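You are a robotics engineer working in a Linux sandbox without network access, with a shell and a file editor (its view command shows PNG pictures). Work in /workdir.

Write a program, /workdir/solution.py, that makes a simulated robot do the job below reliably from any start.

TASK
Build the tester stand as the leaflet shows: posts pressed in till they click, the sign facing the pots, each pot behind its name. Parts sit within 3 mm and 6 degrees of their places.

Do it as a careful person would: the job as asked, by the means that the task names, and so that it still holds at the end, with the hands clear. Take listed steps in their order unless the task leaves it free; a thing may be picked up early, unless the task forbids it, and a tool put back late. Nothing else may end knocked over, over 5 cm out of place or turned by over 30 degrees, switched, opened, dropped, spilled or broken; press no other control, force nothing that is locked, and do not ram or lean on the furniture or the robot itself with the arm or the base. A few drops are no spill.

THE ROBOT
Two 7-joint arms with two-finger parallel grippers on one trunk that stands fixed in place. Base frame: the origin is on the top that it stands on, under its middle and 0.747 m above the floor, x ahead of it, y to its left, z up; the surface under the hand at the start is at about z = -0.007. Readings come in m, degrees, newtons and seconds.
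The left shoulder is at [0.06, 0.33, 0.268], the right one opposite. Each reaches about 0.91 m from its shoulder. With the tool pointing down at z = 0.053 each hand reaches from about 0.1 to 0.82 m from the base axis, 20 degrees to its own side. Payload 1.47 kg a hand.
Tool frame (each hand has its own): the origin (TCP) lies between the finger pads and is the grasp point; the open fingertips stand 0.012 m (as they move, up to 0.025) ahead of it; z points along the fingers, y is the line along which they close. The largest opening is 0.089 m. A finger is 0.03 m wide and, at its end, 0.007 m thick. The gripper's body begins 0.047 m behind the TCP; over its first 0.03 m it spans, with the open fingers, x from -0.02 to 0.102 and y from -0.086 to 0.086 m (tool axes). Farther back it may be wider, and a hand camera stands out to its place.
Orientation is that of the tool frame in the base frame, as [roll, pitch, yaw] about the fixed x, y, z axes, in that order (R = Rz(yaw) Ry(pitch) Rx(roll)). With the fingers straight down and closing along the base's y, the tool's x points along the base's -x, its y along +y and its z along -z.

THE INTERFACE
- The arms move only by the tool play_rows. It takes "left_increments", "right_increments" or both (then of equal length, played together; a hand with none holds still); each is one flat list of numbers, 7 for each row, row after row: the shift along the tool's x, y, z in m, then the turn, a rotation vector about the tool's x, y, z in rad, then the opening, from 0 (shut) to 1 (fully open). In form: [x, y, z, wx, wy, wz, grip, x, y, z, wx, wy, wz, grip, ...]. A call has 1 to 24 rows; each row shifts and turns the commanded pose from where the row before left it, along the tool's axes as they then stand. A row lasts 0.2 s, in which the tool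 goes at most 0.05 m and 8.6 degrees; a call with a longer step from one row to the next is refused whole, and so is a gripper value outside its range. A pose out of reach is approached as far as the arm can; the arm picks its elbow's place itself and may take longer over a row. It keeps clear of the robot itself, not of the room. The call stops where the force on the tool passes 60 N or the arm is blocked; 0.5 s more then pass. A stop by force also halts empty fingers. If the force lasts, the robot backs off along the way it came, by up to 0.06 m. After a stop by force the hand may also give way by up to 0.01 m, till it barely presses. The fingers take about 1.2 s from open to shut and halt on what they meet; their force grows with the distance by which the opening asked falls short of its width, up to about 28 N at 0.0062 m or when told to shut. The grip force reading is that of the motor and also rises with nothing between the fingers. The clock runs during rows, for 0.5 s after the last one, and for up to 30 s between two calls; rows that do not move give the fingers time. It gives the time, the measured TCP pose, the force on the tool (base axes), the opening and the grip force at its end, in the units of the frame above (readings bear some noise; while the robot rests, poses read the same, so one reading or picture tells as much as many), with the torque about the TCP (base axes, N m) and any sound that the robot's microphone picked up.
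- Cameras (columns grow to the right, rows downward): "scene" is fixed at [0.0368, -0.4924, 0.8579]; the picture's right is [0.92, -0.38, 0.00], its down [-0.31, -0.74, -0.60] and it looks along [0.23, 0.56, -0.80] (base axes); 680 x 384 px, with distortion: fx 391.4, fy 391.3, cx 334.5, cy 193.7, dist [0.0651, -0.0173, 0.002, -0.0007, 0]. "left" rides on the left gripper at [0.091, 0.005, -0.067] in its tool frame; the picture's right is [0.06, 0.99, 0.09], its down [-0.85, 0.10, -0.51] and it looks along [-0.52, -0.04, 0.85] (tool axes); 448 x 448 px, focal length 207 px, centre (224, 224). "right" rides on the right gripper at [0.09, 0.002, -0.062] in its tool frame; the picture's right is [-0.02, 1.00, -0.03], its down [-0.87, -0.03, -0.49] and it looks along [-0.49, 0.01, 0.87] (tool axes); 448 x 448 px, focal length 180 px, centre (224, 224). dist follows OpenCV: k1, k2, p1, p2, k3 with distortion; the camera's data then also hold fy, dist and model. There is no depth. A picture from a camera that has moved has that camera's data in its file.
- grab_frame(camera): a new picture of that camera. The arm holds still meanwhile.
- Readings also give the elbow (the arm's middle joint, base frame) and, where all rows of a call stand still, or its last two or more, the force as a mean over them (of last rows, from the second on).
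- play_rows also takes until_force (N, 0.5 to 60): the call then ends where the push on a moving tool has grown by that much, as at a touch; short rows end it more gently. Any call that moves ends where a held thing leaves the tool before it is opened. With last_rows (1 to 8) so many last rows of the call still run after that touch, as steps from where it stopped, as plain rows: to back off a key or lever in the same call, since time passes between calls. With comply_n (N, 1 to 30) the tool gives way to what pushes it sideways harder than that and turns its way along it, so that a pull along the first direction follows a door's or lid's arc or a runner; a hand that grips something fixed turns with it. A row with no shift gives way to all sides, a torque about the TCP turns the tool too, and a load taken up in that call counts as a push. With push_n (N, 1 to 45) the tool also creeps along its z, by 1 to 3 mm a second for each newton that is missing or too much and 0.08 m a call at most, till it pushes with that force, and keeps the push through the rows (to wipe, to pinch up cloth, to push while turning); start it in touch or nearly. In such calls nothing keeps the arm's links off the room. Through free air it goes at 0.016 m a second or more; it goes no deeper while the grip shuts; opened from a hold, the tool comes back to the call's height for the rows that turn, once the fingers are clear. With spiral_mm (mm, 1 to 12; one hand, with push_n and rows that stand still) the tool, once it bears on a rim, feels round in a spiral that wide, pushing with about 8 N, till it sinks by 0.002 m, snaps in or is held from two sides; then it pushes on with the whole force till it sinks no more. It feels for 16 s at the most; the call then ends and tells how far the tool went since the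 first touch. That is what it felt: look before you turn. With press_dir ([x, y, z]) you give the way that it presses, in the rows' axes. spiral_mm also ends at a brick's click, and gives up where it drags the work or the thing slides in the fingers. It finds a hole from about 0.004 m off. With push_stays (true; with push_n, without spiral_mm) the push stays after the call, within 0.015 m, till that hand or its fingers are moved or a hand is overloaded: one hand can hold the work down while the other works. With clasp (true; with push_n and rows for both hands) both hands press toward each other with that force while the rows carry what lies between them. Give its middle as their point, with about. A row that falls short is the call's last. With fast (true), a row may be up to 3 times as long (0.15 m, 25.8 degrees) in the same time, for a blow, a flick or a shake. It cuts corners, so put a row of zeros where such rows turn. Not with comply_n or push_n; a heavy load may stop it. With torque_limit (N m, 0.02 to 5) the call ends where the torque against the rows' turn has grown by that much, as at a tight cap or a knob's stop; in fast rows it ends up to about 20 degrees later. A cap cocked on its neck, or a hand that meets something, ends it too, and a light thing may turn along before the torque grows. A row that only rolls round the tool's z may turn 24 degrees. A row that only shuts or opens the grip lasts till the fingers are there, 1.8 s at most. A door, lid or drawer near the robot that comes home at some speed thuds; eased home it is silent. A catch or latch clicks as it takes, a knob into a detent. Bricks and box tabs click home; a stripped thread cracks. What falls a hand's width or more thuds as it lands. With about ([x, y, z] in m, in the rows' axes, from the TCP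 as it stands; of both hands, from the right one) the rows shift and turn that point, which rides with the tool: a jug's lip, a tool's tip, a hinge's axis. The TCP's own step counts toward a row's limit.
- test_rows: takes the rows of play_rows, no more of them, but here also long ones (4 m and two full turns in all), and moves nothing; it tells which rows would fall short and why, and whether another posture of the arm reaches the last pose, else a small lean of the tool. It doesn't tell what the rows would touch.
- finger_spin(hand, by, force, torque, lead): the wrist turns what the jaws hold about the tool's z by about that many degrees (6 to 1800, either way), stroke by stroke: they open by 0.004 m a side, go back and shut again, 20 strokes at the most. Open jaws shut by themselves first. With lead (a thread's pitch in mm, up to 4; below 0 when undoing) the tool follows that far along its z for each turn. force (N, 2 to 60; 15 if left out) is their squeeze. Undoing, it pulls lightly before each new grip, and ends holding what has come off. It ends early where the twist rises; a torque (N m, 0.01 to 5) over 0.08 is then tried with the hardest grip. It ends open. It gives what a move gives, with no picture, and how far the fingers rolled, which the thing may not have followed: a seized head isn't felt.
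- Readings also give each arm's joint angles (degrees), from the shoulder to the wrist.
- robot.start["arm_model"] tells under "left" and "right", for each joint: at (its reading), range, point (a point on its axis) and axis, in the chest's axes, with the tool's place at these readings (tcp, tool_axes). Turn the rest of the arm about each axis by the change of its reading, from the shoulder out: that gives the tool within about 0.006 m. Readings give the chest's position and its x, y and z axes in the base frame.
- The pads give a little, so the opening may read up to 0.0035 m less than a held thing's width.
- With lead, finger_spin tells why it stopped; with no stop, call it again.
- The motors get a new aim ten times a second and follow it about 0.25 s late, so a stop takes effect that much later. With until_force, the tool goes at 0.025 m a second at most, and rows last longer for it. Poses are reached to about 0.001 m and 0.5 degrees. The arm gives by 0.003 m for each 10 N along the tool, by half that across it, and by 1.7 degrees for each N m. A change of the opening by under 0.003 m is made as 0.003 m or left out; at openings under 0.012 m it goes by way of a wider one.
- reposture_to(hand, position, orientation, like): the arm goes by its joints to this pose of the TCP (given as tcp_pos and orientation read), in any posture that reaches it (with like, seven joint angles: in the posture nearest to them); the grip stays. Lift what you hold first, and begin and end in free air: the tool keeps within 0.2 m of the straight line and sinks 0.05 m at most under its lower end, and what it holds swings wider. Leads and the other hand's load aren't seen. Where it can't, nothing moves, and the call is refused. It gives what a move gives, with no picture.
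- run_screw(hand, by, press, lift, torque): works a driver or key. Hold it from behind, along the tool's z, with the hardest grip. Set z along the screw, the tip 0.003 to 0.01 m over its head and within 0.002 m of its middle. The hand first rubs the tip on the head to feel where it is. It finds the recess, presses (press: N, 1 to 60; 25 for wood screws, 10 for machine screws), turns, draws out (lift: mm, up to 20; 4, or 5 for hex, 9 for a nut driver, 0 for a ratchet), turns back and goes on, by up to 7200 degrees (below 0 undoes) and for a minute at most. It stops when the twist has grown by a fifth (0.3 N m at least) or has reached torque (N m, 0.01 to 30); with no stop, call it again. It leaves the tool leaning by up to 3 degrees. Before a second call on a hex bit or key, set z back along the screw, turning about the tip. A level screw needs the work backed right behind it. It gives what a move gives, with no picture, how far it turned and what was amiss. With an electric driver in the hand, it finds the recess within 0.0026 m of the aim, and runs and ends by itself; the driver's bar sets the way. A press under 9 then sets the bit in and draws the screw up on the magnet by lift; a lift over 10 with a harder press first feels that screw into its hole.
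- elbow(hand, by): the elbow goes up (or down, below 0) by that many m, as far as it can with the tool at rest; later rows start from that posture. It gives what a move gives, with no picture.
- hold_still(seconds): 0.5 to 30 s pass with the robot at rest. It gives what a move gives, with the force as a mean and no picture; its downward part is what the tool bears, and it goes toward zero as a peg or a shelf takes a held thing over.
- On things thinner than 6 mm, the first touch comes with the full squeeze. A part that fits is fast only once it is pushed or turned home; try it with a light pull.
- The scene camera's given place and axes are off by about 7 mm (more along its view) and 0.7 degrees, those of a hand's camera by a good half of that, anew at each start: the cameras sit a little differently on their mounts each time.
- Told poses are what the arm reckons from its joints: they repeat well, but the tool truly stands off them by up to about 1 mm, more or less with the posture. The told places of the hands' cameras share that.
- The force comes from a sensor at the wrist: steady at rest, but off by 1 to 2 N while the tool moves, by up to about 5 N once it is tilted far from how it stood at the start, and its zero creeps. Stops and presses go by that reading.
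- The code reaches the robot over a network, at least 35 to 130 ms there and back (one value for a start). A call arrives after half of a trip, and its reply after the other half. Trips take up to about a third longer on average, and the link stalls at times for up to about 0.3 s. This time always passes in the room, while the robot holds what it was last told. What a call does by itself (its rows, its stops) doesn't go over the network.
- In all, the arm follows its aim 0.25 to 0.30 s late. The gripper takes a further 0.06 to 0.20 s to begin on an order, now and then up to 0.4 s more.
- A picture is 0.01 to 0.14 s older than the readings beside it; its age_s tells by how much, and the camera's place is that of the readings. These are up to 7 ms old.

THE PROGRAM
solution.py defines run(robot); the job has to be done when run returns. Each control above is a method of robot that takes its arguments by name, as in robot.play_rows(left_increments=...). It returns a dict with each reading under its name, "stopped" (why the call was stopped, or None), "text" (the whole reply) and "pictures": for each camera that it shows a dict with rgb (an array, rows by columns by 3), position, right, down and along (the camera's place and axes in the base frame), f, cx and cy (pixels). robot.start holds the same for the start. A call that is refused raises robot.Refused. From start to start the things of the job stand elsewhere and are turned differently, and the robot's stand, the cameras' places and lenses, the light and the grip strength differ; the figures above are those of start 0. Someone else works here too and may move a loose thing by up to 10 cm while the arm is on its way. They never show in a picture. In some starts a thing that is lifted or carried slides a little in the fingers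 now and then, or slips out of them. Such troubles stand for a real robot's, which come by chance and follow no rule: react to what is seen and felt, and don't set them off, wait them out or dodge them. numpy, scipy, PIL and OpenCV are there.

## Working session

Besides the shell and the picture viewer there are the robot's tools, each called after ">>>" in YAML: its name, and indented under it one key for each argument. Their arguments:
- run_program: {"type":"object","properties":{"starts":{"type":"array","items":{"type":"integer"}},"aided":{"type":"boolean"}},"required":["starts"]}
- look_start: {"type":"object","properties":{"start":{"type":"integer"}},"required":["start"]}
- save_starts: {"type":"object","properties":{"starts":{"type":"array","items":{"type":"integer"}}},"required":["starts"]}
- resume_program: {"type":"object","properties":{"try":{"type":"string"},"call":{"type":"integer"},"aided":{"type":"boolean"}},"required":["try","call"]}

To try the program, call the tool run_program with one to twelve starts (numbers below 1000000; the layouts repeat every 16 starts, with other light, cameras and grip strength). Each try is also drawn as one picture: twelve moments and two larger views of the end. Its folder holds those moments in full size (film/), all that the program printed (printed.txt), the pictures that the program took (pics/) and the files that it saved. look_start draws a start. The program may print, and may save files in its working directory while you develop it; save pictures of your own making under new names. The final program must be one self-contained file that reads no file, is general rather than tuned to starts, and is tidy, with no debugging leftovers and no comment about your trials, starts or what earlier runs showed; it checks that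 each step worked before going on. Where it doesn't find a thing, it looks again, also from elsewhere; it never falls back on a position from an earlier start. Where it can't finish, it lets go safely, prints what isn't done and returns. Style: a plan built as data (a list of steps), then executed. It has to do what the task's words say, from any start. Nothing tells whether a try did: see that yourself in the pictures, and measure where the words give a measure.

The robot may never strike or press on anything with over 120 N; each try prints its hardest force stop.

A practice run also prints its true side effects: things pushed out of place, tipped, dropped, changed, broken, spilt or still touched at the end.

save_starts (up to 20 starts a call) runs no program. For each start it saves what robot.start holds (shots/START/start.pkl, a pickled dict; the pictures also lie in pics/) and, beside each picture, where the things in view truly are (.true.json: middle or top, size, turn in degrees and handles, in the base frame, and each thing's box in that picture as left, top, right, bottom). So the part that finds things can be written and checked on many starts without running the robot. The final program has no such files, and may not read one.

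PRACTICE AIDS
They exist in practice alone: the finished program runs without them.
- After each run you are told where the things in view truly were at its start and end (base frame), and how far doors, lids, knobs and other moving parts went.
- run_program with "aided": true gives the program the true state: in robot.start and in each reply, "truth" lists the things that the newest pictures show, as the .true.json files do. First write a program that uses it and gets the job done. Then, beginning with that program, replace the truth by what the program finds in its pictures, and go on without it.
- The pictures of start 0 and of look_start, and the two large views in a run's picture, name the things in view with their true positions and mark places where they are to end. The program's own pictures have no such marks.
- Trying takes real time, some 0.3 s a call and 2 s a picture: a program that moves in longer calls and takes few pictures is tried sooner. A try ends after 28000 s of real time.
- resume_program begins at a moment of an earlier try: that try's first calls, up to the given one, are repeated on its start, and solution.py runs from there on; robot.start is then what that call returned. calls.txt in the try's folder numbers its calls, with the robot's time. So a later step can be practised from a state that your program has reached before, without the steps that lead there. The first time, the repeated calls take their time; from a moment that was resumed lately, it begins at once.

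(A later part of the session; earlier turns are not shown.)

```bash
cd /workdir && cat src/c_motion.py
```

```text
# ---------------------------------------------------------------- the arms

DOWN = ry(180)
UPPER_ARM, FOREARM, WRIST_OFFSET, TOOL_LENGTH = 0.298, 0.351, 0.076, 0.247
UPPER_KINK, FOREARM_KINK = 10.2, 12.7
INNER_REACH = 0.24
CEILING = 0.29
BERTH = 0.026
SIDE_STIFFNESS = 6.7 / MM


class Trouble(Exception):
    """A step went wrong in a way that another attempt may mend."""


class Moved(Trouble):
    """A thing is no longer where it was seen."""


class FellShort(Trouble):
    """The arm didn't get to a pose, though nothing stopped it."""


def pointing(yaw, lean=0):
    """The fingers down; at yaw 0 the camera is on the robot's side, and a lean tips them away from it."""
    return rz(yaw) @ ry(-lean) @ DOWN


def tilt_and_yaw(pose):
    tilt = swing(-UP, pose[:3, 2])
    return tilt, heading((twist([0, 0, 0, *-tilt]) @ pose @ DOWN)[:3, 0])


def step_between(a, b):
    """The shift and rotation vector from pose a to pose b, in the axes of a."""
    step = inv(a) @ b
    return np.r_[place(step), Rotation.from_matrix(step[:3, :3]).as_rotvec()]


def distance(a, b):
    """How far two poses are apart, in mm and in degrees."""
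    step = step_between(a, b)
    return np.array([norm(step[:3]) / MM, norm(step[3:]) / DEG])


def dot(a, b):
    return (a * b).sum(-1, keepdims=True)


def corner(a, b, opposite):
    """The angle between the sides a and b of a triangle."""
    return np.arccos(np.clip((a * a + b * b - opposite * opposite) / (2 * a * b), -1, 1))


def bounds(part):
    return np.array([[part.cloud.min(0), part.cloud.max(0)]])


def column(x, y, radius):
    return np.vstack([ring(x, y, z, radius)[::3, :3] for z in span(0, 0.33, 0.02)])


def gaps(boxes, pose, cloud):
    """box_gaps for boxes that ride on a pose; points far from all of them are passed over."""
    points = apply(inv(pose), cloud)
    near = ((points > boxes[:, 0].min(0) - 0.03) & (points < boxes[:, 1].max(0) + 0.03)).all(1)
    return box_gaps(boxes, points[near])


HAND_BODY = hand_boxes(FULL_OPENING)[10:]
# Points in a parked arm's shoulder housing and upper arm: ahead of, inward of and above the shoulder.
PARKED_ARM = np.vstack([grid((0, 0.035, 0.07), [0], (0, -0.06)), (0.035, 0.01, 0.06), (0.035, 0.02, 0.12)])
Posture = namedtuple("Posture", "slew lift swivel elbow twist bend roll")
Route = namedtuple("Route", "room up stops down")


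class Arm:
    """One arm. `pose` is the tool's measured pose, `aim` the commanded one, `load` what it holds."""

    def __init__(self, robot, name):
        self.robot, self.name, self.side = robot, name, 1 if name == "left" else -1
        self.shoulder = np.add(robot.start["chest position"], robot.start["arm_model"][name]["point"][0])
        self.neighbour = self.shoulder * (1, -1, 1) + PARKED_ARM * (1, self.side, 1)
        self.column = column(*self.shoulder[:2], 0.06)
        self.trunk = np.vstack([self.column, self.column * (1, -1, 1), column(0, 0, 0.04)])
        self.mount, self.clicks, self.parked, self.load = np.eye(4), 0, False, None
        self.read(robot.start)
        self.aim, self.grip = self.pose, self.opening
        self.eye = apply(inv(self.pose), robot.start["pictures"][name]["position"])

    def read(self, reply):
        def reading(key):
            return np.array(reply[f"{self.name}_{key}"], float)

        turn = Rotation.from_euler("xyz", reading("orientation"), degrees=True)
        self.pose = frame(turn.as_matrix(), reading("tcp_pos"))
        self.force, self.elbow, self.opening = reading("contact_force"), reading("elbow"), float(reading("opening"))
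        self.clicks += any(word in str(reply.get("heard")) for word in ("snap", "click"))

    def view(self):
        picture = self.robot.grab_frame(camera=self.name)["pictures"][self.name]
        return View(picture, self.pose, self.opening, self.mount)

    def holds(self, part):
        return self.grip == 0 and max(0.4 * part.width, part.width - 4 * MM) < self.opening < part.width + 5 * MM

    def is_laden(self):
        """Whether the load is still between the fingers, even if not as it was gripped."""
        if self.load and not self.holds(self.load.part):
            self.read(self.robot.hold_still(seconds=1.5))
        return bool(self.load) and self.grip == 0 and self.opening > 1.5 * MM

    def check_load(self, name):
        if not self.holds(self.load.part):
            raise Trouble(f"the {name} slipped out")

    def fingertips(self):
        aside = self.opening / 2 + 3 * MM
        return apply(self.pose, grid((-10 * MM, 10 * MM), (-aside, aside), [fingertip(self.opening)]))

    def bearing(self, point):
        return heading(point - self.shoulder)

    def posture(self, poses):
        """The joint angles at a pose, or at each of a stack of poses, with the elbow straight up."""
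        x, y, z = (poses[..., :3, k] for k in range(3))
        flange = place(poses) - TOOL_LENGTH * z - self.shoulder
        forearm = unit(unit(flange * (1, 1, 0)) - UP)
        for _ in range(8):
            wrist = flange - WRIST_OFFSET * unit(forearm - z * dot(forearm, z))
            out, stretch = unit(wrist * (1, 1, 0)), norm(wrist, axis=-1, keepdims=True)
            lift = np.arccos(wrist[..., 2:] / stretch) - corner(UPPER_ARM, stretch, FOREARM) - UPPER_KINK * DEG
            elbow = np.pi - corner(UPPER_ARM, FOREARM, stretch) + (UPPER_KINK + FOREARM_KINK) * DEG
            forearm = unit(forearm + 3 * (out * np.sin(lift + elbow) + UP * np.cos(lift + elbow)))
        across = np.cross(UP, out)
        twist = np.arctan2(dot(z, across), dot(z, np.cross(across, forearm)))
        angles = (-self.side * np.arctan2(out[..., 1:2], out[..., :1]), lift, 0 * lift, elbow, -self.side * twist,
                  np.arccos(dot(forearm, z)), self.side * np.arctan2(dot(forearm, y), dot(forearm, x)))
        return Posture(*(a[..., 0] / DEG for a in angles))

    def crowding(self, poses):
        """By how much the hand comes too near the other arm's shoulder at each pose."""
        points = ((self.neighbour - place(poses)[..., None, :]) @ poses[..., :3, :3])[..., None, :]
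        out = np.maximum(np.maximum(HAND_BODY[:, 0] - points, points - HAND_BODY[:, 1]), 0)
        return np.maximum(0.075 - norm(out, axis=-1).min((-1, -2)), 0)

    def strain(self, poses):
        """How awkward each pose is for the arm; infinite where it is out of the question."""
        slew, _, _, elbow, twist, bend, roll = self.posture(poses)
        tilt = np.arccos(np.clip(-poses[..., 2, 2], -1, 1)) / DEG
        strain = (tilt / 50) ** 2 + tilt / 40 + abs(roll) / 600 + np.maximum(abs(roll) - 140, 0) / 20
        crowding = self.crowding(poses)
        strain += np.maximum(30 - bend, 0) / 10 + np.interp(elbow, (176, 180, 188), (0, 1.3, 8)) + crowding / (3 * MM)
        possible = (tilt < 96) & (abs(slew) < 110) & (45 < elbow) & (elbow < 188) & (abs(twist) < 135)
        possible &= crowding < 8 * MM
        possible &= poses[..., 2, 3] - TOOL_LENGTH * (1 + poses[..., 2, 2]) < CEILING + MM
        return np.where(possible & (bend > 12) & (abs(roll) < 168), strain, np.inf)

    def outline(self):
        """Points on the hand, its load and the forearm as they stand."""
        wrist = apply(self.pose, (0, 0, -TOOL_LENGTH))
        forearm = wrist + span(0, 1, 0.06)[:, None, None] * (self.elbow - wrist) + 0.05 * grid(*[(-1, 1)] * 3)
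        hand = np.vstack([Hand(self.opening).cloud, cloud_of([self.load] if self.load else [])])
        return np.vstack([apply(self.pose, hand), forearm.reshape(-1, 3)])

    def outward(self, pose):
        """The pose, moved away from a shoulder if it is too near for the hand and its load to turn there."""
        out = (place(pose) - self.shoulder) * (1, 1, 0)
        pose = shift(*unit(out) * max(0, INNER_REACH - norm(out))) @ pose
        while self.load and gaps(bounds(self.load.part), pose @ self.load.pose, self.column).min() < 0.015:
            pose = shift(*unit(out) * 0.007) @ pose
        while self.crowding(pose) > 0:
            pose = shift(0.007, 0.007 * self.side, 0) @ pose
        return pose

    def climb(self, pose, height):
        """Poses from a pose up to that height, bearing away from the other arm's shoulder."""
        path = [pose]
        for rise in np.diff(span(0, max(0, height - pose[2, 3]), 0.03)):
            path.append(raised(path[-1], rise))
            while self.crowding(path[-1]) > max(0, self.crowding(path[-2]) - rise / 6):
                path[-1] = shift(0, 3 * MM * self.side, 0) @ path[-1]
        return path

    def crossing(self, start, end, shares):
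        """Poses on the way from one pose to another; the hand turns the way in which the wrist has room."""
        (tilt, yaw), (end_tilt, end_yaw) = tilt_and_yaw(start), tilt_and_yaw(end)
        here, there = self.posture(start), self.posture(end)
        rough = self.side * (there.roll - here.roll - there.slew + here.slew)
        turn = rough + wrap(end_yaw - yaw - rough)
        a, b = np.r_[place(start), tilt], np.r_[place(end), end_tilt]
        return [self.outward(twist(a + (b - a) * t) @ pointing(yaw + turn * t)) for t in shares]

    def rows(self, poses):
        steps = [step_between(a, b) for a, b in zip([self.aim, *poses], poses)]
        grip = min(1.0, self.grip / FULL_OPENING)
        return {f"{self.name}_increments": [float(value) for step in steps for value in (*step, grip)]}

    def reaches(self, pose):
        return "every row is in reach" in self.robot.test_rows(**self.rows([pose]))["text"]

    def check_reach(self, pose):
        if not self.reaches(pose):
            raise Trouble(f"the {self.name} arm doesn't reach there")

    def divided(self, waypoints, pace):
        """The waypoints cut into rows of at most pace mm."""
        poses = []
        for a, b in zip([self.aim, *waypoints], waypoints):
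            count = int(np.ceil((distance(a, b) / (pace, 8.2)).max() - 1e-4))
            poses += [a @ twist(step_between(a, b) * (k + 1) / count) for k in range(count)]
        return poses

    def play(self, poses, **options):
        """Plays a row for each pose; gives the reason if the robot stops before the last."""
        for start in range(0, len(poses), 24):
            try:
                reply = self.robot.play_rows(**self.rows(poses[start:start + 24]), **options)
            except self.robot.Refused as refusal:
                raise Trouble(f"a move was refused: {refusal}") from refusal
            self.read(reply)
            if reply["stopped"]:
                return reply["stopped"]
            self.aim = poses[start:start + 24][-1]
        return None

    def check_arrival(self, pose, stopped):
        miss = distance(self.pose, pose)
        self.aim = self.pose if stopped or (miss > (1.2, 0.8)).any() else pose
        if stopped:
            raise Trouble(f"the {self.name} arm stopped: {stopped}")
        if (miss > (8, 4)).any():
            raise FellShort(f"the {self.name} arm fell short")

    def move(self, *waypoints, pace=40):
        """Goes through free air in straight lines."""
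        if any(distance(self.aim, pose).max() > 0.05 for pose in waypoints):
            self.check_arrival(waypoints[-1], self.play(self.divided(waypoints, pace) + [waypoints[-1]]))

    def swing_to(self, pose):
        """Goes through free air by the joints, which keeps the elbow up."""
        orientation = Rotation.from_matrix(pose[:3, :3]).as_euler("xyz", degrees=True)
        try:
            reply = self.robot.reposture_to(hand=self.name, position=place(pose).tolist(),
                                            orientation=orientation.tolist(), like=list(map(float, self.posture(pose))))
        except self.robot.Refused:
            self.move(*self.crossing(self.aim, pose, (0.25, 0.5, 0.75)), pose, pace=30)
        else:
            self.read(reply)
            self.check_arrival(pose, reply["stopped"])

    def steady(self, pose):
        """Goes to a pose close by, then takes up what the joints' friction leaves over."""
        self.move(pose, pace=10)
        if (distance(self.pose, pose) > (0.3, 0.3)).any():
            self.play([self.aim @ inv(self.pose) @ pose] * 2)
        self.aim = frame(pose, (*place(pose)[:2], self.pose[2, 3]))

    def lower(self, depth, force, pace):
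        """Goes straight down, but stops at a touch; tells whether it touched."""
        stopped = self.play(self.divided([raised(self.aim, -depth)], pace), until_force=force)
        if stopped or distance(self.pose, self.aim)[0] > 4.5:
            self.aim = raised(self.aim, self.pose[2, 3] - self.aim[2, 3])
        return bool(stopped)

    def push(self, free_force, limit):
        """Pushes down harder and harder, taking up the arm's sideways give, till it clicks or the limit is reached."""
        clicks, start = self.clicks, self.pose
        for _ in range(22):
            load = self.force - free_force
            if self.clicks > clicks or load[2] > limit or distance(start, self.pose)[0] > 12:
                break
            aside = place(start) - place(self.pose) + load / SIDE_STIFFNESS
            self.play([shift(*aside[:2], -1.8 * MM) @ self.aim] * 2)

    def feel_round(self):
        """Lets a part that bears on a rim feel for its hole."""
        self.play([self.aim] * 6, push_n=10, spiral_mm=4, press_dir=(-self.aim[2, :3]).tolist())
        self.aim = self.pose

    def rise(self, height, pace=20):
        """Goes straight up, also out of a touch."""
        stopped = self.play(self.divided([raised(self.aim, height)], pace) + [raised(self.aim, height)])
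        if stopped or (distance(self.pose, self.aim) > (1.2, 0.8)).any():
            self.aim = self.pose

    def open_to(self, width):
        if abs(width - self.grip) > MM:
            self.grip = width
            self.play([self.aim] * 2)

    def outlook(self, target, yaw, reach, lean, ahead):
        """The pose from which the camera sees the target from that far, so many degrees toward the fingers."""
        turn = pointing(yaw, lean)
        return self.outward(frame(turn, target - apply(turn, self.eye + reach * ry(-ahead)[:3, 2])))

    def room(self, poses, cloud):
        """The least gap between the cloud and the hand or its load, over the poses."""
        riders = [(hand_boxes(max(self.grip, self.opening)), np.eye(4))]
        if self.load:
            sway = 0.08 * norm(apply(self.load.pose, self.load.part.cloud), axis=1).max()
            riders.append((bounds(self.load.part) + [[-sway], [sway]], self.load.pose))
        return min(gaps(boxes, pose @ seat, cloud).min() for pose in poses for boxes, seat in riders)

    def stops(self, start, end, bow):
        """A crossing that bows so far toward the robot, in legs short enough for the arm to keep close to it."""
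        roll = abs(self.posture(start).roll - self.posture(end).roll) if self.load else 0
        legs = max(1, (norm(place(end) - place(start)) + bow) / 0.14, angle(start[:3, 2], end[:3, 2]) / 25, roll / 50)
        shares = span(0, 1, 1 / legs)
        return [self.outward(shift(-bow * np.sin(np.pi * t), 0, 0) @ pose)
                for t, pose in zip(shares, self.crossing(start, end, shares))]

    def is_easy(self, poses, end):
        """Whether a detour on the way to a pose keeps off the robot and is not much more awkward than that pose."""
        return self.strain(np.array(poses)).max() < self.strain(end) + 1.5 and self.room(poses, self.trunk) > 0.02

    def gate(self, end, cloud):
        """The pose at or just beside `end` over which there is most room to come down."""
        needed = min(5 * MM, self.room([end], cloud)) - 0.5 * MM
        gates = [shift(*apply(rz(a), (out, 0, 0.014))) @ end for out in (0.02, 0.04) for a in range(0, 360, 30)]
        gates = [gate for gate in gates if self.is_easy([gate, raised(gate, 0.04)], end)
                 and self.room(np.linspace(gate, end, 8), cloud) > needed]
        return max([end, *gates], key=lambda gate: min(BERTH + MM, self.room(
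            [raised(gate, end[2, 3] - gate[2, 3] + height) for height in (0.02, 0.05, 0.09)], cloud)))

    def route(self, end, cloud):
        """The lowest arch to a pose that keeps the hand and its load well clear of the cloud, else the clearest.

        A part that would roll away if it fell is taken round what is in the way rather than over it.
        """
        rolls = self.load and isinstance(self.load.part, Round)
        gate, bows = (self.gate(end, cloud), (0, 0.04, 0.08)) if rolls else (end, (0,))
        routes = []
        for height, bow in itertools.product(span(min(self.aim[2, 3], end[2, 3], CEILING), CEILING, 0.012), bows):
            up, down = self.climb(self.aim, height), self.climb(gate, height)[::-1]
            stops = self.stops(self.outward(up[-1]), self.outward(down[0]), bow)
            shares = span(0, 1, 0.04 * (len(stops) - 1))
            across = [pose for a, b in itertools.pairwise(stops) for pose in self.crossing(a, b, shares)]
            if not bow or self.is_easy(across, end):
                routes.append(Route(self.room((up[-1], *across, down[0]), cloud), up, stops, [*down, end]))
            if routes[-1].room > BERTH:
                break
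        return max(routes, key=lambda route: route.room)

    def withdraw(self, cloud):
        """Takes the hand a little way out of a tight spot, toward where the arm moves most freely."""
        easy, needed = self.shoulder + (0.35, 0, 0), min(0.01, self.room([self.aim], cloud))
        ways = [shift(*apply(rz(a), (0.04, 0, rise))) @ self.aim for a in range(0, 360, 30) for rise in (0.03, 0)]
        for pose in sorted(ways, key=lambda pose: norm(place(pose) - easy)):
            if self.room(self.divided([pose], 10), cloud) >= needed and self.reaches(pose):
                return self.move(pose, pace=15)
        raise Trouble(f"the {self.name} arm finds no way out")

    def set_out(self, end, cloud):
        """Climbs to the start of a route to the pose; where the arm can't, it withdraws and plans anew."""
        for _ in range(4):
            route = self.route(end, cloud)
            try:
                self.move(*route.up, route.stops[0], pace=30)
                return route
            except FellShort:
                self.withdraw(cloud)
        raise Trouble(f"the {self.name} arm doesn't get clear")

    def travel(self, end, cloud):
        self.parked = False
        route = self.set_out(end, cloud)
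        for pose in route.stops[1:]:
            self.swing_to(pose)
        self.move(*route.down, pace=30)


# ---------------------------------------------------------------- choosing grips

PAD_MIDDLE = 14 * MM
PAD_CORNERS = np.array([(11, 14), (16, 10.5)]) * MM
# Where a part is taken or left: what is around, from how high the hand comes, and the tool poses that have failed.
Site = namedtuple("Site", "pose cloud floor approach failures")
Option = namedtuple("Option", "cost tool opening")


def ways_to_hold(part, sideways):
    """Ways to hold a part: a cost, and the tool's pose in the part's frame.

    A hold for a round part on its side puts the pads' lowest corner past the part's axis, at so
    many mm along it.
    """
    pads = []
    if sideways:
        for (along, cost), lean, (past, more) in itertools.product(
                part.corners_mm, (35, 42, 50, 58, 65, 72, 80, 90), ((8.5, 0), (3.5, 1.2))):
            across, down = (PAD_CORNERS @ ry(lean)[::2, ::2].T * (1, -1)).T
            low = across.argmax()
            pads.append((cost + more, 0, across[low] - past * part.k, along * part.k - down[low], lean))
    else:
        for (rank, tips), along, lean in itertools.product(enumerate(part.tips_mm), part.along_mm, part.leans):
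            height = tips * part.k + (PAD_CORNERS @ (np.sin(lean * DEG), np.cos(lean * DEG))).max()
            pads.append((0.5 * rank + abs(along) / 60, along * part.k, 0, height, lean))
    for cost, along, aside, height, lean in pads:
        for way, spin in itertools.product((1, -1) if lean else (1,), (0,) if len(part.same) > 1 else (0, 180)):
            pad = shift(along, 0, height) @ rz(spin) @ shift(way * max(0, aside), 0, 0) @ ry(way * lean)
            for flip in (0, 180) if isinstance(part, Round) and not part.reversible else (0,):
                yield cost, rx(flip) @ pad @ DOWN @ shift(0, 0, PAD_MIDDLE - fingertip(part.width))


def options(arm, part, hold, site, plays):
    """The ways in which the hand can have a part at a site in that hold, best first."""
    part_poses = site.pose @ part.same
    tools = part_poses @ hold
    tips = apply(tools, box_corners(hand_boxes(part.width + 2 * plays[0])[:2]))[..., 2].min(1)
    askew, lying = abs(tools[:, 2, 1]), abs(site.pose[2, 2]) < 0.5
    scrapes = lying & (askew > 0.08) & (tips < apply(site.pose, part.cloud)[:, 2].min())
    crowding = arm.crowding(raised(tools, site.approach))
    costs = np.where((askew < 0.33) & ~scrapes & (crowding < 16 * MM),
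                     arm.strain(tools) + 2 * askew * lying + crowding / (10 * MM), np.inf)
    found = []
    for index in np.flatnonzero(costs < np.inf):
        tool, rated = tools[index], []
        has_failed = any((distance(tool, failure) < 12).all() for failure in site.failures)
        if has_failed or gaps(hand_boxes(part.width)[:2], tool, site.cloud).min() < -MM:
            continue
        for play in plays:
            boxes = hand_boxes(part.width + 2 * play)
            room = gaps(boxes, tool, site.cloud)
            body = min(room[FINGER_BOXES:].min(), gaps(boxes[10:], hold, part.cloud).min() + 4 * MM,
                       apply(tool, box_corners(boxes[FINGER_BOXES:]))[:, 2].min() - site.floor)
            fingers = room[:FINGER_BOXES].min()
            if fingers > 0.7 * MM and body > 4 * MM:
                cramp = max(0, 1 - fingers / 0.007) + max(0, 1 - body / 0.02) + 0.4 * (1 - play / plays[0])
                rated.append(Option(costs[index] + 2.5 * cramp, tool, part.width + 2 * play))
                if cramp == 0:
                    break
        found += sorted(rated, key=lambda option: option.cost)[:1]
    return sorted(found, key=lambda option: option.cost)


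def best_transfer(arm, part, sources, target, picks):
    """The best source and option for taking a part so that it can be set down at the target, if there is one.

    `picks` keeps the options at the sources from one target to the next.
    """
    best, bar = None, 20
    for index, source in enumerate(sources):
        sideways = isinstance(part, Round) and min(abs(source.pose[2, 2]), abs(target.pose[2, 2])) < 0.6
        for cost, hold in sorted(ways_to_hold(part, sideways), key=lambda entry: entry[0]):
            key = arm.name, index, hold.tobytes()
            if picks.get(key) == [] or cost + sum(
                    arm.strain(site.pose @ part.same @ hold).min() for site in (source, target)) > bar:
                continue
            if key not in picks:
                picks[key] = options(arm, part, hold, source, (8 * MM, 5 * MM, 3 * MM))[:1]
            for pick in picks[key]:
                for put in options(arm, part, hold, target, (3.5 * MM,))[:1]:
                    if not best or cost + pick.cost + put.cost < bar:
                        best, bar = (source.pose, pick), cost + pick.cost + put.cost
    return best


def level_grip(part, goal, held, tool):
    """The tool's pose that has a held part at its goal; for a round part, the one nearest to `tool`."""
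    if isinstance(part, Round):
        goal = frame(aligned(tool @ held, 2, goal[:3, 2]), place(goal))
    return goal @ inv(held)
```

```bash
cd /workdir && sed -n 1,345p src/d_job.py
```

```text
# ---------------------------------------------------------------- the job

# Where each part belongs: its host, the place of its middle over the host's top, and how deep
# it reaches below the rim that it has to pass (mm at the kit's nominal size).
Seat = namedtuple("Seat", "hand host x y z depth")
SEATS = {
    "left post": Seat("right", "base", -95, 46, 25, 11),
    "right post": Seat("right", "base", 95, 46, 25, 11),
    "shelf": Seat("left", "base", 0, 46, 56, 11),
    "sign": Seat("left", "shelf", -30, 0, 27, 12),
    "cup": Seat("right", "shelf", 52, 0, 0.5, 22),
    "lemongrass pot": Seat("right", "base", None, -26, 8, 12),
    "turmeric pot": Seat("right", "base", None, -26, 8, 12),
    "vanilla pot": Seat("right", "base", None, -26, 8, 12),
}
OTHER = {"left": "right", "right": "left"}
POSTS = ("left post", "right post")
HOLDERS = ("first holder", "second holder")
WARM_POTS = ("turmeric pot", "vanilla pot")
STATIONS = grid((0.22, 0.36), span(-0.5, 0.5, 0.2), [0])
# The pictures of the base: how far aside from its middle, the hand's yaw, the distance and the lean.
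BASE_VIEWS = ((0.05, 10, 0.22, 0), (-0.05, 10, 0.22, 0), (0, 90, 0.25, -25), (0, 90, 0.21, 15),
              (0, 180, 0.31, 0), (0, 180, 0.2, 0))
ATTEMPTS = 6
HOVER = 16 * MM
MEETING_POINT = (0.3, 0, 0.18)


def shade(points, views, others=()):
    """The middle hue, saturation and value that the pictures show at the points."""
    spots = [(view, view.index(view.pixels(points[view.sees(points, others)]))) for view in views]
    return np.median(np.vstack([view.hsv[at][view.free[at]] for view, at in spots] + [np.zeros((1, 3))]), axis=0)


def glow(hsv):
    """Higher for turmeric's orange than for vanilla's brown."""
    return hsv[1] + hsv[2]


def lettering(sign, pose, view):
    """What share of the sign's face is much lighter than the rest; None where it is seen edge on."""
    points = apply(pose, grid(span(-45, 45, 1.5), [0], span(-8, 28, 1.5)) * sign.k)
    slant = unit(view.eye - place(pose)) @ pose[:3, 1]
    points += np.sign(slant) * sign.width / 2 * pose[:3, 1]
    at = view.index(view.pixels(points))
    if abs(slant) < 0.22 or view.free[at].mean() < 0.7:
        return None
    green = view.image[at][view.free[at], 1]
    return np.mean(green > 1.35 * np.percentile(green, 30) + 8)


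class Job:
    def __init__(self, robot):
        self.robot = robot
        self.arms = {name: Arm(robot, name) for name in ("left", "right")}
        self.trunk = self.arms["left"].trunk
        self.parts, self.things, self.seats = {}, {}, dict(SEATS)
        self.glows, self.bumps = {}, np.zeros((0, 3))
        self.lost, self.seated, self.felt_home, self.clicked = {*SEATS, *HOLDERS}, set(), set(), set()
        self.sightings, self.table, self.failures = {}, 0.0, []
        self.hints, self.alarms, self.carried, self.held_look = {}, [], None, None

    # ---- getting about

    def others(self, *names):
        return [thing for name, thing in self.things.items() if name not in (*names, *self.lost)]

    def cloud(self, *names):
        """Points on all but the named things; one that is lost still counts where it was."""
        return np.vstack([cloud_of(thing for name, thing in self.things.items() if name not in names), self.bumps])

    def unfold(self, hand):
        arm = self.arms[hand]
        arm.move(frame(arm.aim, (0.36, arm.aim[1, 3], 0.29)))
        arm.swing_to(frame(pointing(50 * arm.side), (0.32, 0.26 * arm.side, 0.29)))

    def park(self, hand):
        arm = self.arms[hand]
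        if not arm.parked:
            cloud = np.vstack([self.cloud(), self.arms[OTHER[hand]].outline()])
            arm.travel(frame(pointing(180), arm.shoulder + (0, 0.37 * arm.side, -0.03)), cloud)
            arm.parked = True

    def use(self, hand):
        """That hand's arm, with the other one out of its way."""
        self.park(OTHER[hand])
        return self.arms[hand]

    def hands_for(self, name, point):
        """The hands that can work at a point, the part's usual one first."""
        usual = self.seats[name].hand if name in self.seats else "right"
        hands = [hand for hand, arm in self.arms.items() if arm.side * point[1] > -0.32]
        return sorted(hands, key=lambda hand: hand != usual)

    def look(self, arm, target, yaw, reach, lean=0, ahead=18):
        pose, cloud = arm.outlook(target, yaw, reach, lean, ahead), self.cloud()
        clearance = 0.07 if arm.load else 0
        while gaps(hand_boxes(FULL_OPENING), pose, cloud).min() < 0.025 or pose[2, 3] < self.table + 0.125:
            pose = raised(pose, 0.01)
        try:
            arm.travel(arm.outward(raised(pose, clearance)), cloud)
        except Trouble as trouble:
            print(f"{trouble}; looking from there")
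        if not arm.load:
            arm.open_to(FULL_OPENING)
        return arm.view()

    def look_around(self, arm, target, reach, turn=0):
        """Three pictures of a place, from three sides."""
        rolls = sorted((turn - 100, turn, turn + 100), reverse=bool(arm.posture(arm.aim).roll > 0))
        ahead = 28 if reach < 0.25 else 22
        return [self.look(arm, target, arm.bearing(target) + 180 + arm.side * roll, reach, 0, ahead) for roll in rolls]

    # ---- finding things

    def sight_base(self, hand):
        """Takes pictures of the base from several sides, till they agree on where it is."""
        arm, model = self.use(hand), Base(1)
        for y in (0.07, -0.05, 0.2, 0.07):
            views = [self.look(arm, np.array([0.26, y, 0]), 10 * arm.side, 0.33)]
            first = find_base(views[0], model, 0.011, span(0.84, 1.16, 0.02))
            if first.score < LIKELY:
                continue
            middle = views[0].on_level(views[0].pixels(place(first.pose))[None], 0.0)[0]
            views += [self.look(arm, middle + (0, aside, 0), yaw * arm.side, reach, lean)
                      for aside, yaw, reach, lean in BASE_VIEWS]
            finds = [(view, find_base(view, model, 0.011, span(0.84, 1.16, 0.02))) for view in views]
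            if sum(found.score > 0.9 for _, found in finds) >= 4:
                self.sightings[hand] = list(refit_sightings(finds))
                if len(self.sightings[hand]) >= 5 and solve_mount(self.sightings[hand]).misfit < 0.45:
                    return
        raise Trouble("the base was not found")

    def measure(self, name):
        """Calibrates the cameras on the base, sizes the parts like it and reads which name stands where."""
        scale = np.mean([solve_mount(sightings).scale for sightings in self.sightings.values()])
        for hand, sightings in self.sightings.items():
            self.arms[hand].mount, pose, _, _ = solve_mount(sightings, scale)
            views = [view for view, _ in sightings]
            for view in views:
                view.remount(self.arms[hand].mount)
        base, post, warm = Base(scale), Post(scale, DARK_BROWN), Pot(scale, ORANGE_BROWN)
        self.parts = {"base": base, "shelf": Shelf(scale), "sign": Sign(scale), "lemongrass pot": Pot(scale, GREEN),
                      **dict.fromkeys(WARM_POTS, warm), "cup": Cup(scale, GREY),
                      **dict.fromkeys(HOLDERS, Holder(scale)), **dict.fromkeys(POSTS, post)}
        self.table = pose[2, 3] - base.half
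        self.things[name] = Thing(base, pose)
        self.things["leaflet"] = find_leaflet(views, self.table)
        names = {x: shade(apply(pose, base.k * grid(span(x - 31, x + 31, 2), (y - 7, y + 7), [9])), views)
                 for x, y, _, _ in base.prints_mm}
        green = min(names, key=lambda x: abs(names[x][0] - 110))
        brown, orange = sorted(set(names) - {green}, key=lambda x: glow(names[x]))
        for pot, x in (("lemongrass pot", green), ("turmeric pot", orange), ("vanilla pot", brown)):
            self.seats[pot] = SEATS[pot]._replace(x=x)
        self.sightings.clear()

    def survey(self, hand):
        """Looks over the tray on that hand's side of the base."""
        arm = self.use(hand)
        middle = place(self.things["base"].pose) + (0.03, 0.28 * arm.side, 0)
        views = self.look_around(arm, middle, 0.28)
        self.recognise(views, middle, 0.2, [name for name, seat in SEATS.items() if seat.hand == hand])
        self.things[f"{hand} rim"] = find_rim(views, middle, self.table + 0.0115)

    def recognise(self, views, middle, radius, sought, bar=FAIR):
        """Brings what is known of the things around a place up to date; right there, a score of bar will do."""
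        spots = middle[:2] + grid(*[span(-radius, radius, 3 * MM)] * 2)
        spots = spots[spots[:, 0] > 0.06]
        known = [name for name in self.parts if name not in self.lost]
        for name in known:
            if norm((place(self.things[name].pose) - middle)[:2]) < radius and not self.is_fast(name):
                self.confirm(name, views, spots, name in sought)
        if self.lost.issuperset(WARM_POTS):
            self.glows.clear()
        sought = {*sought, *known}
        if "right rim" not in self.things or norm(place(self.things["right rim"].pose) - middle) < 0.15:
            sought.update(HOLDERS)
        if "base" in self.lost:
            base = self.parts["base"]
            found = max((find_base(view, base, self.table + 2 * base.half, np.ones(1)) for view in views),
                        key=lambda f: f.score)
            if found.score > LIKELY:
                self.note("base", settle(base, found.pose, views, self.others()).pose, views)
        for part in dict.fromkeys(self.parts.values()):
            for name in sought & self.lost & set(SEATS):
                if self.parts[name] is part and self.seats[name].host not in self.lost:
                    found = settle(part, self.seat_pose(name), views, self.others(), (4, 3))
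                    enough = LIKELY if name in self.felt_home else SURE if name in WARM_POTS else FAIR
                    if found.score > enough and self.in_seat(name, found.pose):
                        self.note(name, found.pose, views)
            missing = [name for name in self.parts if self.parts[name] is part and name in self.lost]
            if sought.intersection(missing):
                found = search(part, views, spots, self.table, self.others(), len(missing))[:len(missing)]
                found.sort(key=lambda f: (f.score < CREDIBLE, -abs(f.pose[2, 2])))
                for name, (score, pose) in zip(missing, found):
                    if score > (bar if norm(place(pose) - middle) < 0.02 else CREDIBLE):
                        self.note(name, pose, views)
                    else:
                        self.hints.setdefault(name, []).append(Found(score, pose))
        if len(self.glows) == 2 and self.glows["turmeric pot"] < self.glows["vanilla pot"]:
            for record in (self.things, self.glows):
                record["turmeric pot"], record["vanilla pot"] = record["vanilla pot"], record["turmeric pot"]

    def confirm(self, name, views, spots, closely):
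        """Fits a thing anew where the pictures show its place, and counts it as lost if it isn't there."""
        part, pose = self.things[name]
        others = self.others(name)
        if sum(edges_in_view(part, pose, view, others)[1] for view in views) > 1.3:
            found = settle(part, pose, views, others, (4, 3))
            if closely and LIKELY < found.score < SURE and name in set(SEATS) - self.felt_home:
                found = max([found, *search(part, views, spots, self.table, others)],
                            key=lambda f: f.score - 0.08 * (f is not found))
            if found.score < LIKELY:
                looks = [agreement(part, pose, view, others, 2.1) for view in views]
                if closely or not any(score > SURE and share > 0.4 for score, share in looks):
                    self.lost.add(name)
            elif closely or distance(found.pose, pose)[0] > 3:
                self.note(name, found.pose, views)

    def note(self, name, pose, views):
        part = self.parts[name]
        if name in WARM_POTS and name not in self.glows:
            self.glows[name] = glow(shade(apply(pose, part.skin), views, self.others(name)))
        if name == "sign":
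            faces = [((view.eye - place(pose)) @ pose[:3, 1] < 0, lettering(part, pose, view)) for view in views]
            votes = [(share - 0.04) * (1 if front else -1) for front, share in faces if share is not None]
            pose = pose @ rz(180 * (sum(votes) < 0))
        self.relocate(name, pose)
        self.lost.discard(name)
        self.hints.pop(name, None)

    def relocate(self, name, pose):
        """Notes a thing's new pose; what is seated in it goes along."""
        for guest in self.seated:
            if self.seats[guest].host == name:
                self.relocate(guest, pose @ inv(self.things[name].pose) @ self.things[guest].pose)
        self.things[name] = Thing(self.parts[name], pose)

    def is_fast(self, name):
        """Whether a post has clicked in and been seen in its place, so that it is now part of the base."""
        return name in self.clicked and name in self.seated

    def look_closely(self, name, hand, middle, bar=FAIR):
        """Looks at a place from close by; tells whether the named thing is there."""
        arm = self.use(hand or self.hands_for(name, middle)[0])
        self.recognise(self.look_around(arm, middle, 0.21), middle, 0.14, [name], bar)
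        return name not in self.lost and norm(place(self.things[name].pose) - middle) < 0.05

    def inspect(self, name, hand=None):
        """Takes a close look at a thing; if it isn't where it was, looks for it from there outward."""
        def hints():
            return [place(pose) for _, pose in sorted(self.hints.get(name, []), key=lambda f: -f.score)]

        near = place(self.things[name if name in self.things else "base"].pose) * (1, 1, 0)
        stations, tried = [near, *sorted(STATIONS, key=lambda station: norm(station - near))], []
        for count in range(2 * len(stations)):
            leads = [spot for spot in hints() if all(norm(spot - other) > 0.02 for other in tried)]
            if leads or name not in self.lost:
                tried.append(leads[0] if leads else place(self.things[name].pose))
                if self.look_closely(name, hand, tried[-1]):
                    return
            elif stations:
                station = stations.pop(0)
                if hand in (None, *self.hands_for(name, station)):
                    arm = self.use(hand or self.hands_for(name, station)[0])
                    self.recognise(self.look_around(arm, station, 0.28, 25 * (-1) ** count), station, 0.2, [name])
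        if not any(self.look_closely(name, hand, spot, LIKELY) for spot in hints()[:1]):
            raise Trouble(f"the {name} was not found")

    # ---- moving things

    def seat_pose(self, name):
        seat = self.seats[name]
        part, pose = self.things[seat.host]
        return pose @ shift(seat.x * part.k, seat.y * part.k, part.half + seat.z * part.k)

    def in_seat(self, name, pose):
        """Whether a part that is seen at this pose sits in its place."""
        if self.seats[name].host in self.lost:
            return False
        part, off = self.parts[name], inv(self.seat_pose(name)) @ pose
        if isinstance(part, Round):
            turn = angle(off[:3, 2] * (np.sign(off[2, 2]) if part.reversible else 1), UP)
        else:
            turn = distance(np.eye(4), off)[1]
        felt = name in self.felt_home
        return norm(off[:2, 3]) < 3 * MM and abs(off[2, 3]) < (6 if felt else 3) * MM and turn < 6

    def free_spots(self, name):
        """A few flat spots on the back of the base and on the tray, away from other things and the shoulders."""
        (base, base_pose), (rim, tray_pose) = self.things["base"], self.things["right rim"]
        a, b = np.maximum(rim.cloud[:, :2].max(0, initial=0) - 0.045, 0)
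        floor = apply(tray_pose, grid(span(-a, a, 0.015), span(-b, b, 0.015), [-6.5 * MM] if a and b else []))
        spots = np.vstack([apply(base_pose, grid((-55, 0, 55), [42], [9]) * base.k), floor])

        def apart(points):
            return np.array([norm(np.subtract(points, spot)[:, :2], axis=1).min() for spot in spots])

        room = apart(self.cloud(name, "base", "right rim"))
        free = (room > self.parts[name].half + 0.01) & (apart([place(self.things[name].pose)]) > 0.03)
        merit = np.minimum(room, 0.07) + 0.3 * np.minimum(apart([arm.shoulder for arm in self.arms.values()]), 0.33)
        return peaks(spread([np.eye(4)], spots[free]), merit[free], 3, 0.04)

    def stopovers(self, name):
        """The poses in which a part can be left, to be gripped anew."""
        part, pose = self.things[name]
        if not isinstance(part, Round):
            return []
        ways = [raised(rz(a) @ ry(90), part.radius) for a in range(0, 180 if part.reversible else 360, 45)]
        if not part.reversible:
            ways = [shift(0, 0, part.half), *ways] + [raised(rx(180), part.half)] * int(pose[2, 2] < -0.6)
        return [spot @ way for way, spot in itertools.product(ways, self.free_spots(name))]

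    def site(self, name, pose, approach=0.03):
        return Site(pose, np.vstack([self.cloud(name), self.trunk]), self.table + 0.012, approach, self.failures)

    def choose(self, name, goals):
        """The arm and the grip that take a part to the first goal that allows it, and that goal's index."""
        part, pose = self.things[name]
        poses = [pose]
        if isinstance(part, Round):
            ends = [pose, pose @ rx(180)] if part.reversible else [pose]
            poses = [frame(rz(heading(end[:3, 2])) @ ry(angle(end[:3, 2], UP)), place(end)) for end in ends]
        sources, picks = [self.site(name, pose, 0.06) for pose in poses], {}
        for (index, goal), hand in itertools.product(enumerate(goals), self.hands_for(name, place(pose))):
            best = best_transfer(self.arms[hand], part, sources, self.site(name, goal), picks)
            if best:
                self.things[name] = Thing(part, best[0])
                return self.use(hand), best[1], index
        raise Trouble(f"no way was found to grip the {name}")

    def check_still_there(self, arm, name):
        part, pose = self.things[name]
        score, share = agreement(part, pose, arm.view(), self.others(name), 2.1, by_colour=False)
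        if share > 0.15 and score < 0.45 - 0.1 * self.alarms.count(name):
            self.alarms.append(name)
            raise Moved(f"the {name} seems to have moved")

    @contextlib.contextmanager
    def trying(self, tool):
        """Keeps a pose of the tool from being chosen again if it leads to trouble."""
        try:
            yield
        except Trouble as trouble:
```

```bash
cd /workdir && sed -n 346,700p src/d_job.py
```

```text
            if not isinstance(trouble, Moved):
                self.failures.append(tool)
            raise

    def pick(self, arm, name, option):
        """Grips a part, looking on the way down whether it is still there."""
        part, pose = self.things[name]
        lift = max(0.06, cloud_of([self.things[name]])[:, 2].max() + 0.05 - option.tool[2, 3])
        arm.travel(raised(option.tool, lift), self.cloud())
        arm.check_reach(option.tool)
        arm.open_to(option.opening)
        arm.steady(raised(option.tool, lift - 0.015))
        self.check_still_there(arm, name)
        touched = arm.lower(arm.aim[2, 3] - option.tool[2, 3], 6, 4)
        if arm.pose[2, 3] - option.tool[2, 3] > 4.5 * MM:
            if touched:
                self.bumps = np.vstack([self.bumps, arm.fingertips()])
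            raise Trouble(f"the fingers didn't get down beside the {name}")
        if touched:
            arm.rise(MM)
        self.check_still_there(arm, name)
        arm.open_to(0)
        if not arm.holds(part):
            arm.open_to(max(option.opening, arm.opening + 6 * MM))
            raise Trouble(f"the fingers missed the {name}")
        self.carried = name
        self.take(arm, part, pose)
        del self.things[name]
        self.lost.add(name)

    def take(self, arm, part, pose):
        """Notes how a part sits in the hand that has just shut on it, and how its camera sees it there."""
        arm.load = Thing(part, centred(part, inv(arm.pose) @ pose))
        self.held_look = fit_held(part, arm.pose, arm.load.pose, [arm.view()], 0.5).pose

    def hand_over(self, giver, part, held):
        """Passes the sign from a hand that has it by its edges to the other, which takes it by its faces."""
        taker = self.arms[OTHER[giver.name]]
        pad = shift(-np.copysign(33, inv(held)[0, 3]) * part.k, 0, 10 * part.k + fingertip(part.width))
        holds, back = (pad @ DOWN, pad @ rz(180) @ DOWN), shift(0, 0, -0.09)
        meetings = spread([rz(yaw) @ rx(-lean * taker.side) @ ry(pitch) @ rz(spin) for yaw, lean, pitch, spin
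                           in grid(span(-60, 60, 15), (35, 45, 55), (-15, 0, 15), (0, 180))], [MEETING_POINT])
        costs = 2 * abs(meetings[:, 0, 2]) + [
            sum(giver.strain(meetings @ inv(held) @ off) + taker.strain(meetings @ hold @ off)
                for off in (np.eye(4), back)) for hold in holds]
        if costs.min() == np.inf:
            raise Trouble("the hands can't meet")
        way, where = np.unravel_index(costs.argmin(), costs.shape)
        giver.travel(meetings[where] @ inv(held), self.cloud())
        giver.check_load("sign")
        tool = giver.pose @ held @ holds[way]
        taker.open_to(0.03)
        taker.travel(tool @ back, self.cloud())
        try:
            taker.move(tool, pace=10)
            taker.open_to(0)
            if not taker.holds(part):
                raise Trouble(f"the {taker.name} hand missed the sign")
        except Trouble:
            taker.open_to(0.03)
            taker.move(tool @ back, pace=10)
            self.park(taker.name)
            raise
        giver.open_to(FULL_OPENING)
        self.take(taker, part, giver.pose @ held)
        giver.load = None
        giver.move(giver.aim @ back, pace=10)
        return self.use(taker.name)

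    def vantage(self, arm, helper, cloud):
        """The best pose, if there is one, from which the helper sees what the arm holds from the side."""
        hand, points, rated = Hand(arm.opening), cloud_of([arm.load])[::5], []
        target = apply(arm.pose, place(arm.load.pose))
        for yaw, reach in itertools.product(range(0, 360, 15), (0.24, 0.29, 0.35, 0.42)):
            pose = helper.outlook(target, yaw, reach, 28, 28)
            eye = apply(inv(arm.pose) @ pose, helper.eye)
            merit = 6 * abs(unit(eye)[1]) - 3 * hand.hides(eye, points).mean() - 8 * reach
            cost = helper.strain(pose) + (helper.posture(pose).slew / 80) ** 2 - merit
            clear = gaps(hand_boxes(FULL_OPENING), pose, np.vstack([cloud, self.trunk])).min() > 0.028
            if cost < np.inf and clear and helper.side * (pose[1, 3] - target[1]) > 0.03:
                rated.append((cost, pose))
        poses = [pose for _, pose in sorted(rated, key=lambda entry: entry[0])]
        return next((pose for pose in poses[:20] if helper.route(pose, cloud).room > BERTH), None)

    def side_view(self, arm, host):
        """A picture of what an arm holds from the other hand, tied to the host as the first hand sees it."""
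        helper, cloud = self.arms[OTHER[arm.name]], np.vstack([self.cloud(), arm.outline()])
        pose = self.vantage(arm, helper, cloud)
        if pose is None:
            return []
        try:
            helper.travel(pose, cloud)
            view = helper.view()
        except Trouble as trouble:
            print(trouble)
            return []
        finally:
            self.park(helper.name)
        view.screens = [Thing(Hand(arm.opening), arm.pose)]
        part, known = self.things[host]
        seen = fit(part, known, [view], (1, 1, 1, 0.01, 0.01, 0.2),
                   [*self.others(host), Thing(arm.load.part, arm.pose @ arm.load.pose)], (3, 2, 2))
        view.remount(inv(view.told) @ known @ inv(seen) @ view.camera)
        return [view]

    def check_hold(self, arm, name, thorough=False):
        """Looks whether the held part has slid, and if so, finds how it sits now."""
        part, held = arm.load
        arm.check_load(name)
        view = arm.view()
        found = find_held(part, arm.pose, self.held_look, [view])
        gain = found.score - fit_held(part, arm.pose, self.held_look, [view], 0.5).score
        slid = gain > 0.15 and (distance(found.pose, self.held_look) > 1.5).any()
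        if slid or thorough:
            views = self.side_view(arm, self.seats[name].host)
            if slid and (views or thorough or gain > 0.33):
                held = found.pose @ inv(self.held_look) @ held
            if views:
                held = find_held(part, arm.pose, held, [view, *views]).pose
            arm.load = Thing(part, centred(part, held))
            self.held_look = fit_held(part, arm.pose, held, [view], 0.5).pose

    def check_host(self, arm, name):
        """Fits the part's host anew from where the hand is; tells whether it is still there."""
        host, view = self.seats[name].host, arm.view()
        part, pose = self.things[host]
        others = [*self.others(host), Thing(arm.load.part, arm.pose @ arm.load.pose)]
        pose = fit(part, pose, [view], (1, 1, 0.01, 0.01, 0.01, 0.5), others, (5, 4, 3, 2))
        score, share = agreement(part, pose, view, others, 2.1, by_colour=False)
        if share > 0.1 and score < 0.45:
            return False
        self.relocate(host, pose)
        return True

    def carry(self, arm, name, goal, height):
        """Takes the held part to that height over its goal."""
        part, held = arm.load
        for _ in range(4):
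            for option in options(arm, part, inv(held), self.site(name, goal), (3.5 * MM, 2 * MM))[:1]:
                try:
                    arm.travel(raised(option.tool, height), self.cloud())
                    arm.check_reach(option.tool)
                    return
                except Trouble:
                    arm.check_load(name)
                    self.failures.append(option.tool)
        self.seats[name] = self.seats[name]._replace(hand=OTHER[arm.name])
        raise Trouble(f"the {name} can't be set down as it is held")

    def insert(self, arm, name):
        """Carries the held part to its seat and lowers it till it is home."""
        part, seat = self.parts[name], self.seats[name]
        depth = seat.depth * part.k

        def height():
            return (arm.pose @ arm.load.pose)[2, 3] - self.seat_pose(name)[2, 3]

        self.carry(arm, name, self.seat_pose(name), depth + HOVER)
        for attempt in range(5):
            if not self.check_host(arm, name):
                self.inspect(seat.host, arm.name)
                self.carry(arm, name, self.seat_pose(name), depth + HOVER)
            self.check_hold(arm, name, attempt > 0 or name == "sign")
            tool = level_grip(part, self.seat_pose(name), arm.load.pose, arm.pose)
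            arm.steady(raised(tool, depth + 5 * MM))
            for force in (4, 7, 9):
                before = height()
                touched = arm.lower(before + 11 * MM, force, 2)
                if height() < 2.5 * MM or height() > before - 0.5 * MM:
                    break
            if touched and height() > 0.6 * depth and attempt > 0:
                arm.feel_round()
            if height() < 4.5 * MM and arm.holds(part):
                return
            arm.rise(depth + HOVER - height())
            if not touched:
                arm.check_load(name)
                self.failures.append(tool)
                self.carry(arm, name, self.seat_pose(name), depth + HOVER)
        raise Trouble(f"the {name} doesn't go into its place")

    def set_down(self, arm, name, goals):
        """Lowers the held part, till it bears, onto the first of the goals that the hand can reach."""
        for goal in goals:
            if not arm.is_laden():
                return
            try:
                self.carry(arm, name, goal, 2 * HOVER)
                arm.steady(arm.aim)
                if arm.lower(3 * HOVER, 4, 2):
                    return
            except Trouble as trouble:
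                print(trouble)
        if arm.is_laden():
            arm.lower(arm.pose[2, 3] - self.table, 4, 3)

    def let_go(self, arm, name):
        """Opens the hand if it holds the part, and backs off upward."""
        if arm.load:
            part, held = arm.load
            self.things[name], arm.load = Thing(part, arm.pose @ held), None
            if arm.holds(part) and part is self.parts[name]:
                self.lost.discard(name)
            arm.open_to(part.width + 7 * MM)
        arm.rise(0.06, 7.5)

    def transfer(self, name):
        """Takes a part to its seat, or to a place from which it can be taken there."""
        part, pose = self.things[name]
        goals, flip = [self.seat_pose(name), *self.stopovers(name)], rx(-90 * np.sign(pose[2, 1]))
        lies_flat = isinstance(part, Sign) and abs(pose[2, 1]) > 0.7
        if lies_flat:
            self.things[name], goals = Thing(FlatSign(part.k / MM), pose @ flip), [pose @ flip]
            self.lost.add(name)
        arm, option, index = self.choose(name, goals)
        clicks, refuges = arm.clicks, [self.things[name].pose, *goals[1:]]
        try:
            with self.trying(option.tool):
                self.pick(arm, name, option)
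            if lies_flat:
                arm = self.hand_over(arm, part, arm.load.pose @ inv(flip))
            if index == 0:
                self.insert(arm, name)
                self.felt_home.add(name)
            else:
                self.set_down(arm, name, [goals[index], *refuges])
        except Trouble as trouble:
            print(f"{trouble}; looking again")
            arm = next((holder for holder in self.arms.values() if holder.load), arm)
            if arm.is_laden():
                arm.rise(np.clip(self.table + 0.2 - arm.aim[2, 3], 0, 0.04))
                self.set_down(self.use(arm.name), name, refuges)
        self.let_go(arm, name)
        if arm.clicks > clicks and name in POSTS:
            self.clicked.add(name)

    def mount(self, name):
        """Brings a part to its seat, and sees that it sits there."""
        for attempt in itertools.count():
            self.inspect(name)
            while name in WARM_POTS and len(self.glows) < 2:
                self.inspect(next(pot for pot in WARM_POTS if pot not in self.glows))
            if self.seats[name].host in self.lost:
                self.inspect(self.seats[name].host)
            if self.in_seat(name, self.things[name].pose):
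                self.seated.add(name)
                self.bumps = np.zeros((0, 3))
                return
            if attempt == ATTEMPTS or any(self.seats[guest].host == name for guest in self.seated):
                raise Trouble(f"the {name} is not in its place")
            self.seated.discard(name)
            self.felt_home.discard(name)
            self.transfer(name)

    def press(self, name):
        """Presses a post home with the shut fingertips, till it clicks."""
        arm = self.use(self.seats[name].hand)
        for _ in range(3):
            if name in self.clicked:
                return
            part, pose = self.things[name]
            top = place(self.seat_pose(name)) + UP * (part.half + fingertip(0))
            tools = spread([pointing(a) for a in range(0, 360, 10)], [top])
            room = [min(0.03, gaps(hand_boxes(0), tool, self.site(name, pose).cloud).min()) for tool in tools]
            tool = tools[np.argmin(arm.strain(tools) - 100 * np.array(room))]
            arm.open_to(0)
            arm.travel(raised(tool, 0.025), self.cloud())
            arm.steady(raised(tool, 0.012))
            clicks, free_force = arm.clicks, arm.force
            arm.lower(0.016, 4, 2)
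            arm.push(free_force, 50)
            arm.rise(0.04, 5)
            if arm.clicks > clicks:
                self.clicked.add(name)
            else:
                self.mount(name)
        raise Trouble(f"the {name} did not click")

    def review(self, name):
        """Looks the finished stand over, and mounts again what isn't in its place any more."""
        self.inspect(name)
        for part in SEATS:
            if not self.is_fast(part) and (part in self.lost or not self.in_seat(part, self.things[part].pose)):
                self.mount(part)

    def stand_down(self):
        """Sets down what a hand still holds and takes both hands away."""
        with contextlib.suppress(Trouble):
            for arm in self.arms.values():
                if arm.load:
                    self.set_down(arm, self.carried, [])
                    self.let_go(arm, self.carried)
            for hand in sorted(self.arms, key=lambda hand: -self.arms[hand].side * self.arms[hand].pose[1, 3]):
                self.park(hand)

    def perform(self, step):
        """Carries out a step of the plan, and begins it afresh once if it fails; tells whether it is done."""
        for _ in range(2):
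            try:
                step.action(self, step.subject)
                return True
            except Exception as trouble:
                print(f"Broke off: {trouble}.")
                self.stand_down()
                self.failures, self.bumps = [], np.zeros((0, 3))
        return False


Step = namedtuple("Step", "action subject")
PLAN = [
    Step(Job.unfold, "left"),
    Step(Job.unfold, "right"),
    Step(Job.sight_base, "right"),
    Step(Job.sight_base, "left"),
    Step(Job.measure, "base"),
    Step(Job.survey, "left"),
    Step(Job.survey, "right"),
    Step(Job.mount, "left post"),
    Step(Job.press, "left post"),
    Step(Job.mount, "right post"),
    Step(Job.press, "right post"),
    Step(Job.mount, "shelf"),
    Step(Job.mount, "sign"),
    Step(Job.mount, "cup"),
    Step(Job.mount, "lemongrass pot"),
    Step(Job.mount, "turmeric pot"),
    Step(Job.mount, "vanilla pot"),
    Step(Job.review, "base"),
    Step(Job.park, "right"),
    Step(Job.park, "left"),
]


def run(robot):
    job = Job(robot)
    for index, step in enumerate(PLAN):
        if not job.perform(step):
            print("Not done:", ", ".join(f"{action.__name__} {subject}" for action, subject in PLAN[index:]))
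            return
    print("The tester stand is built.")
```

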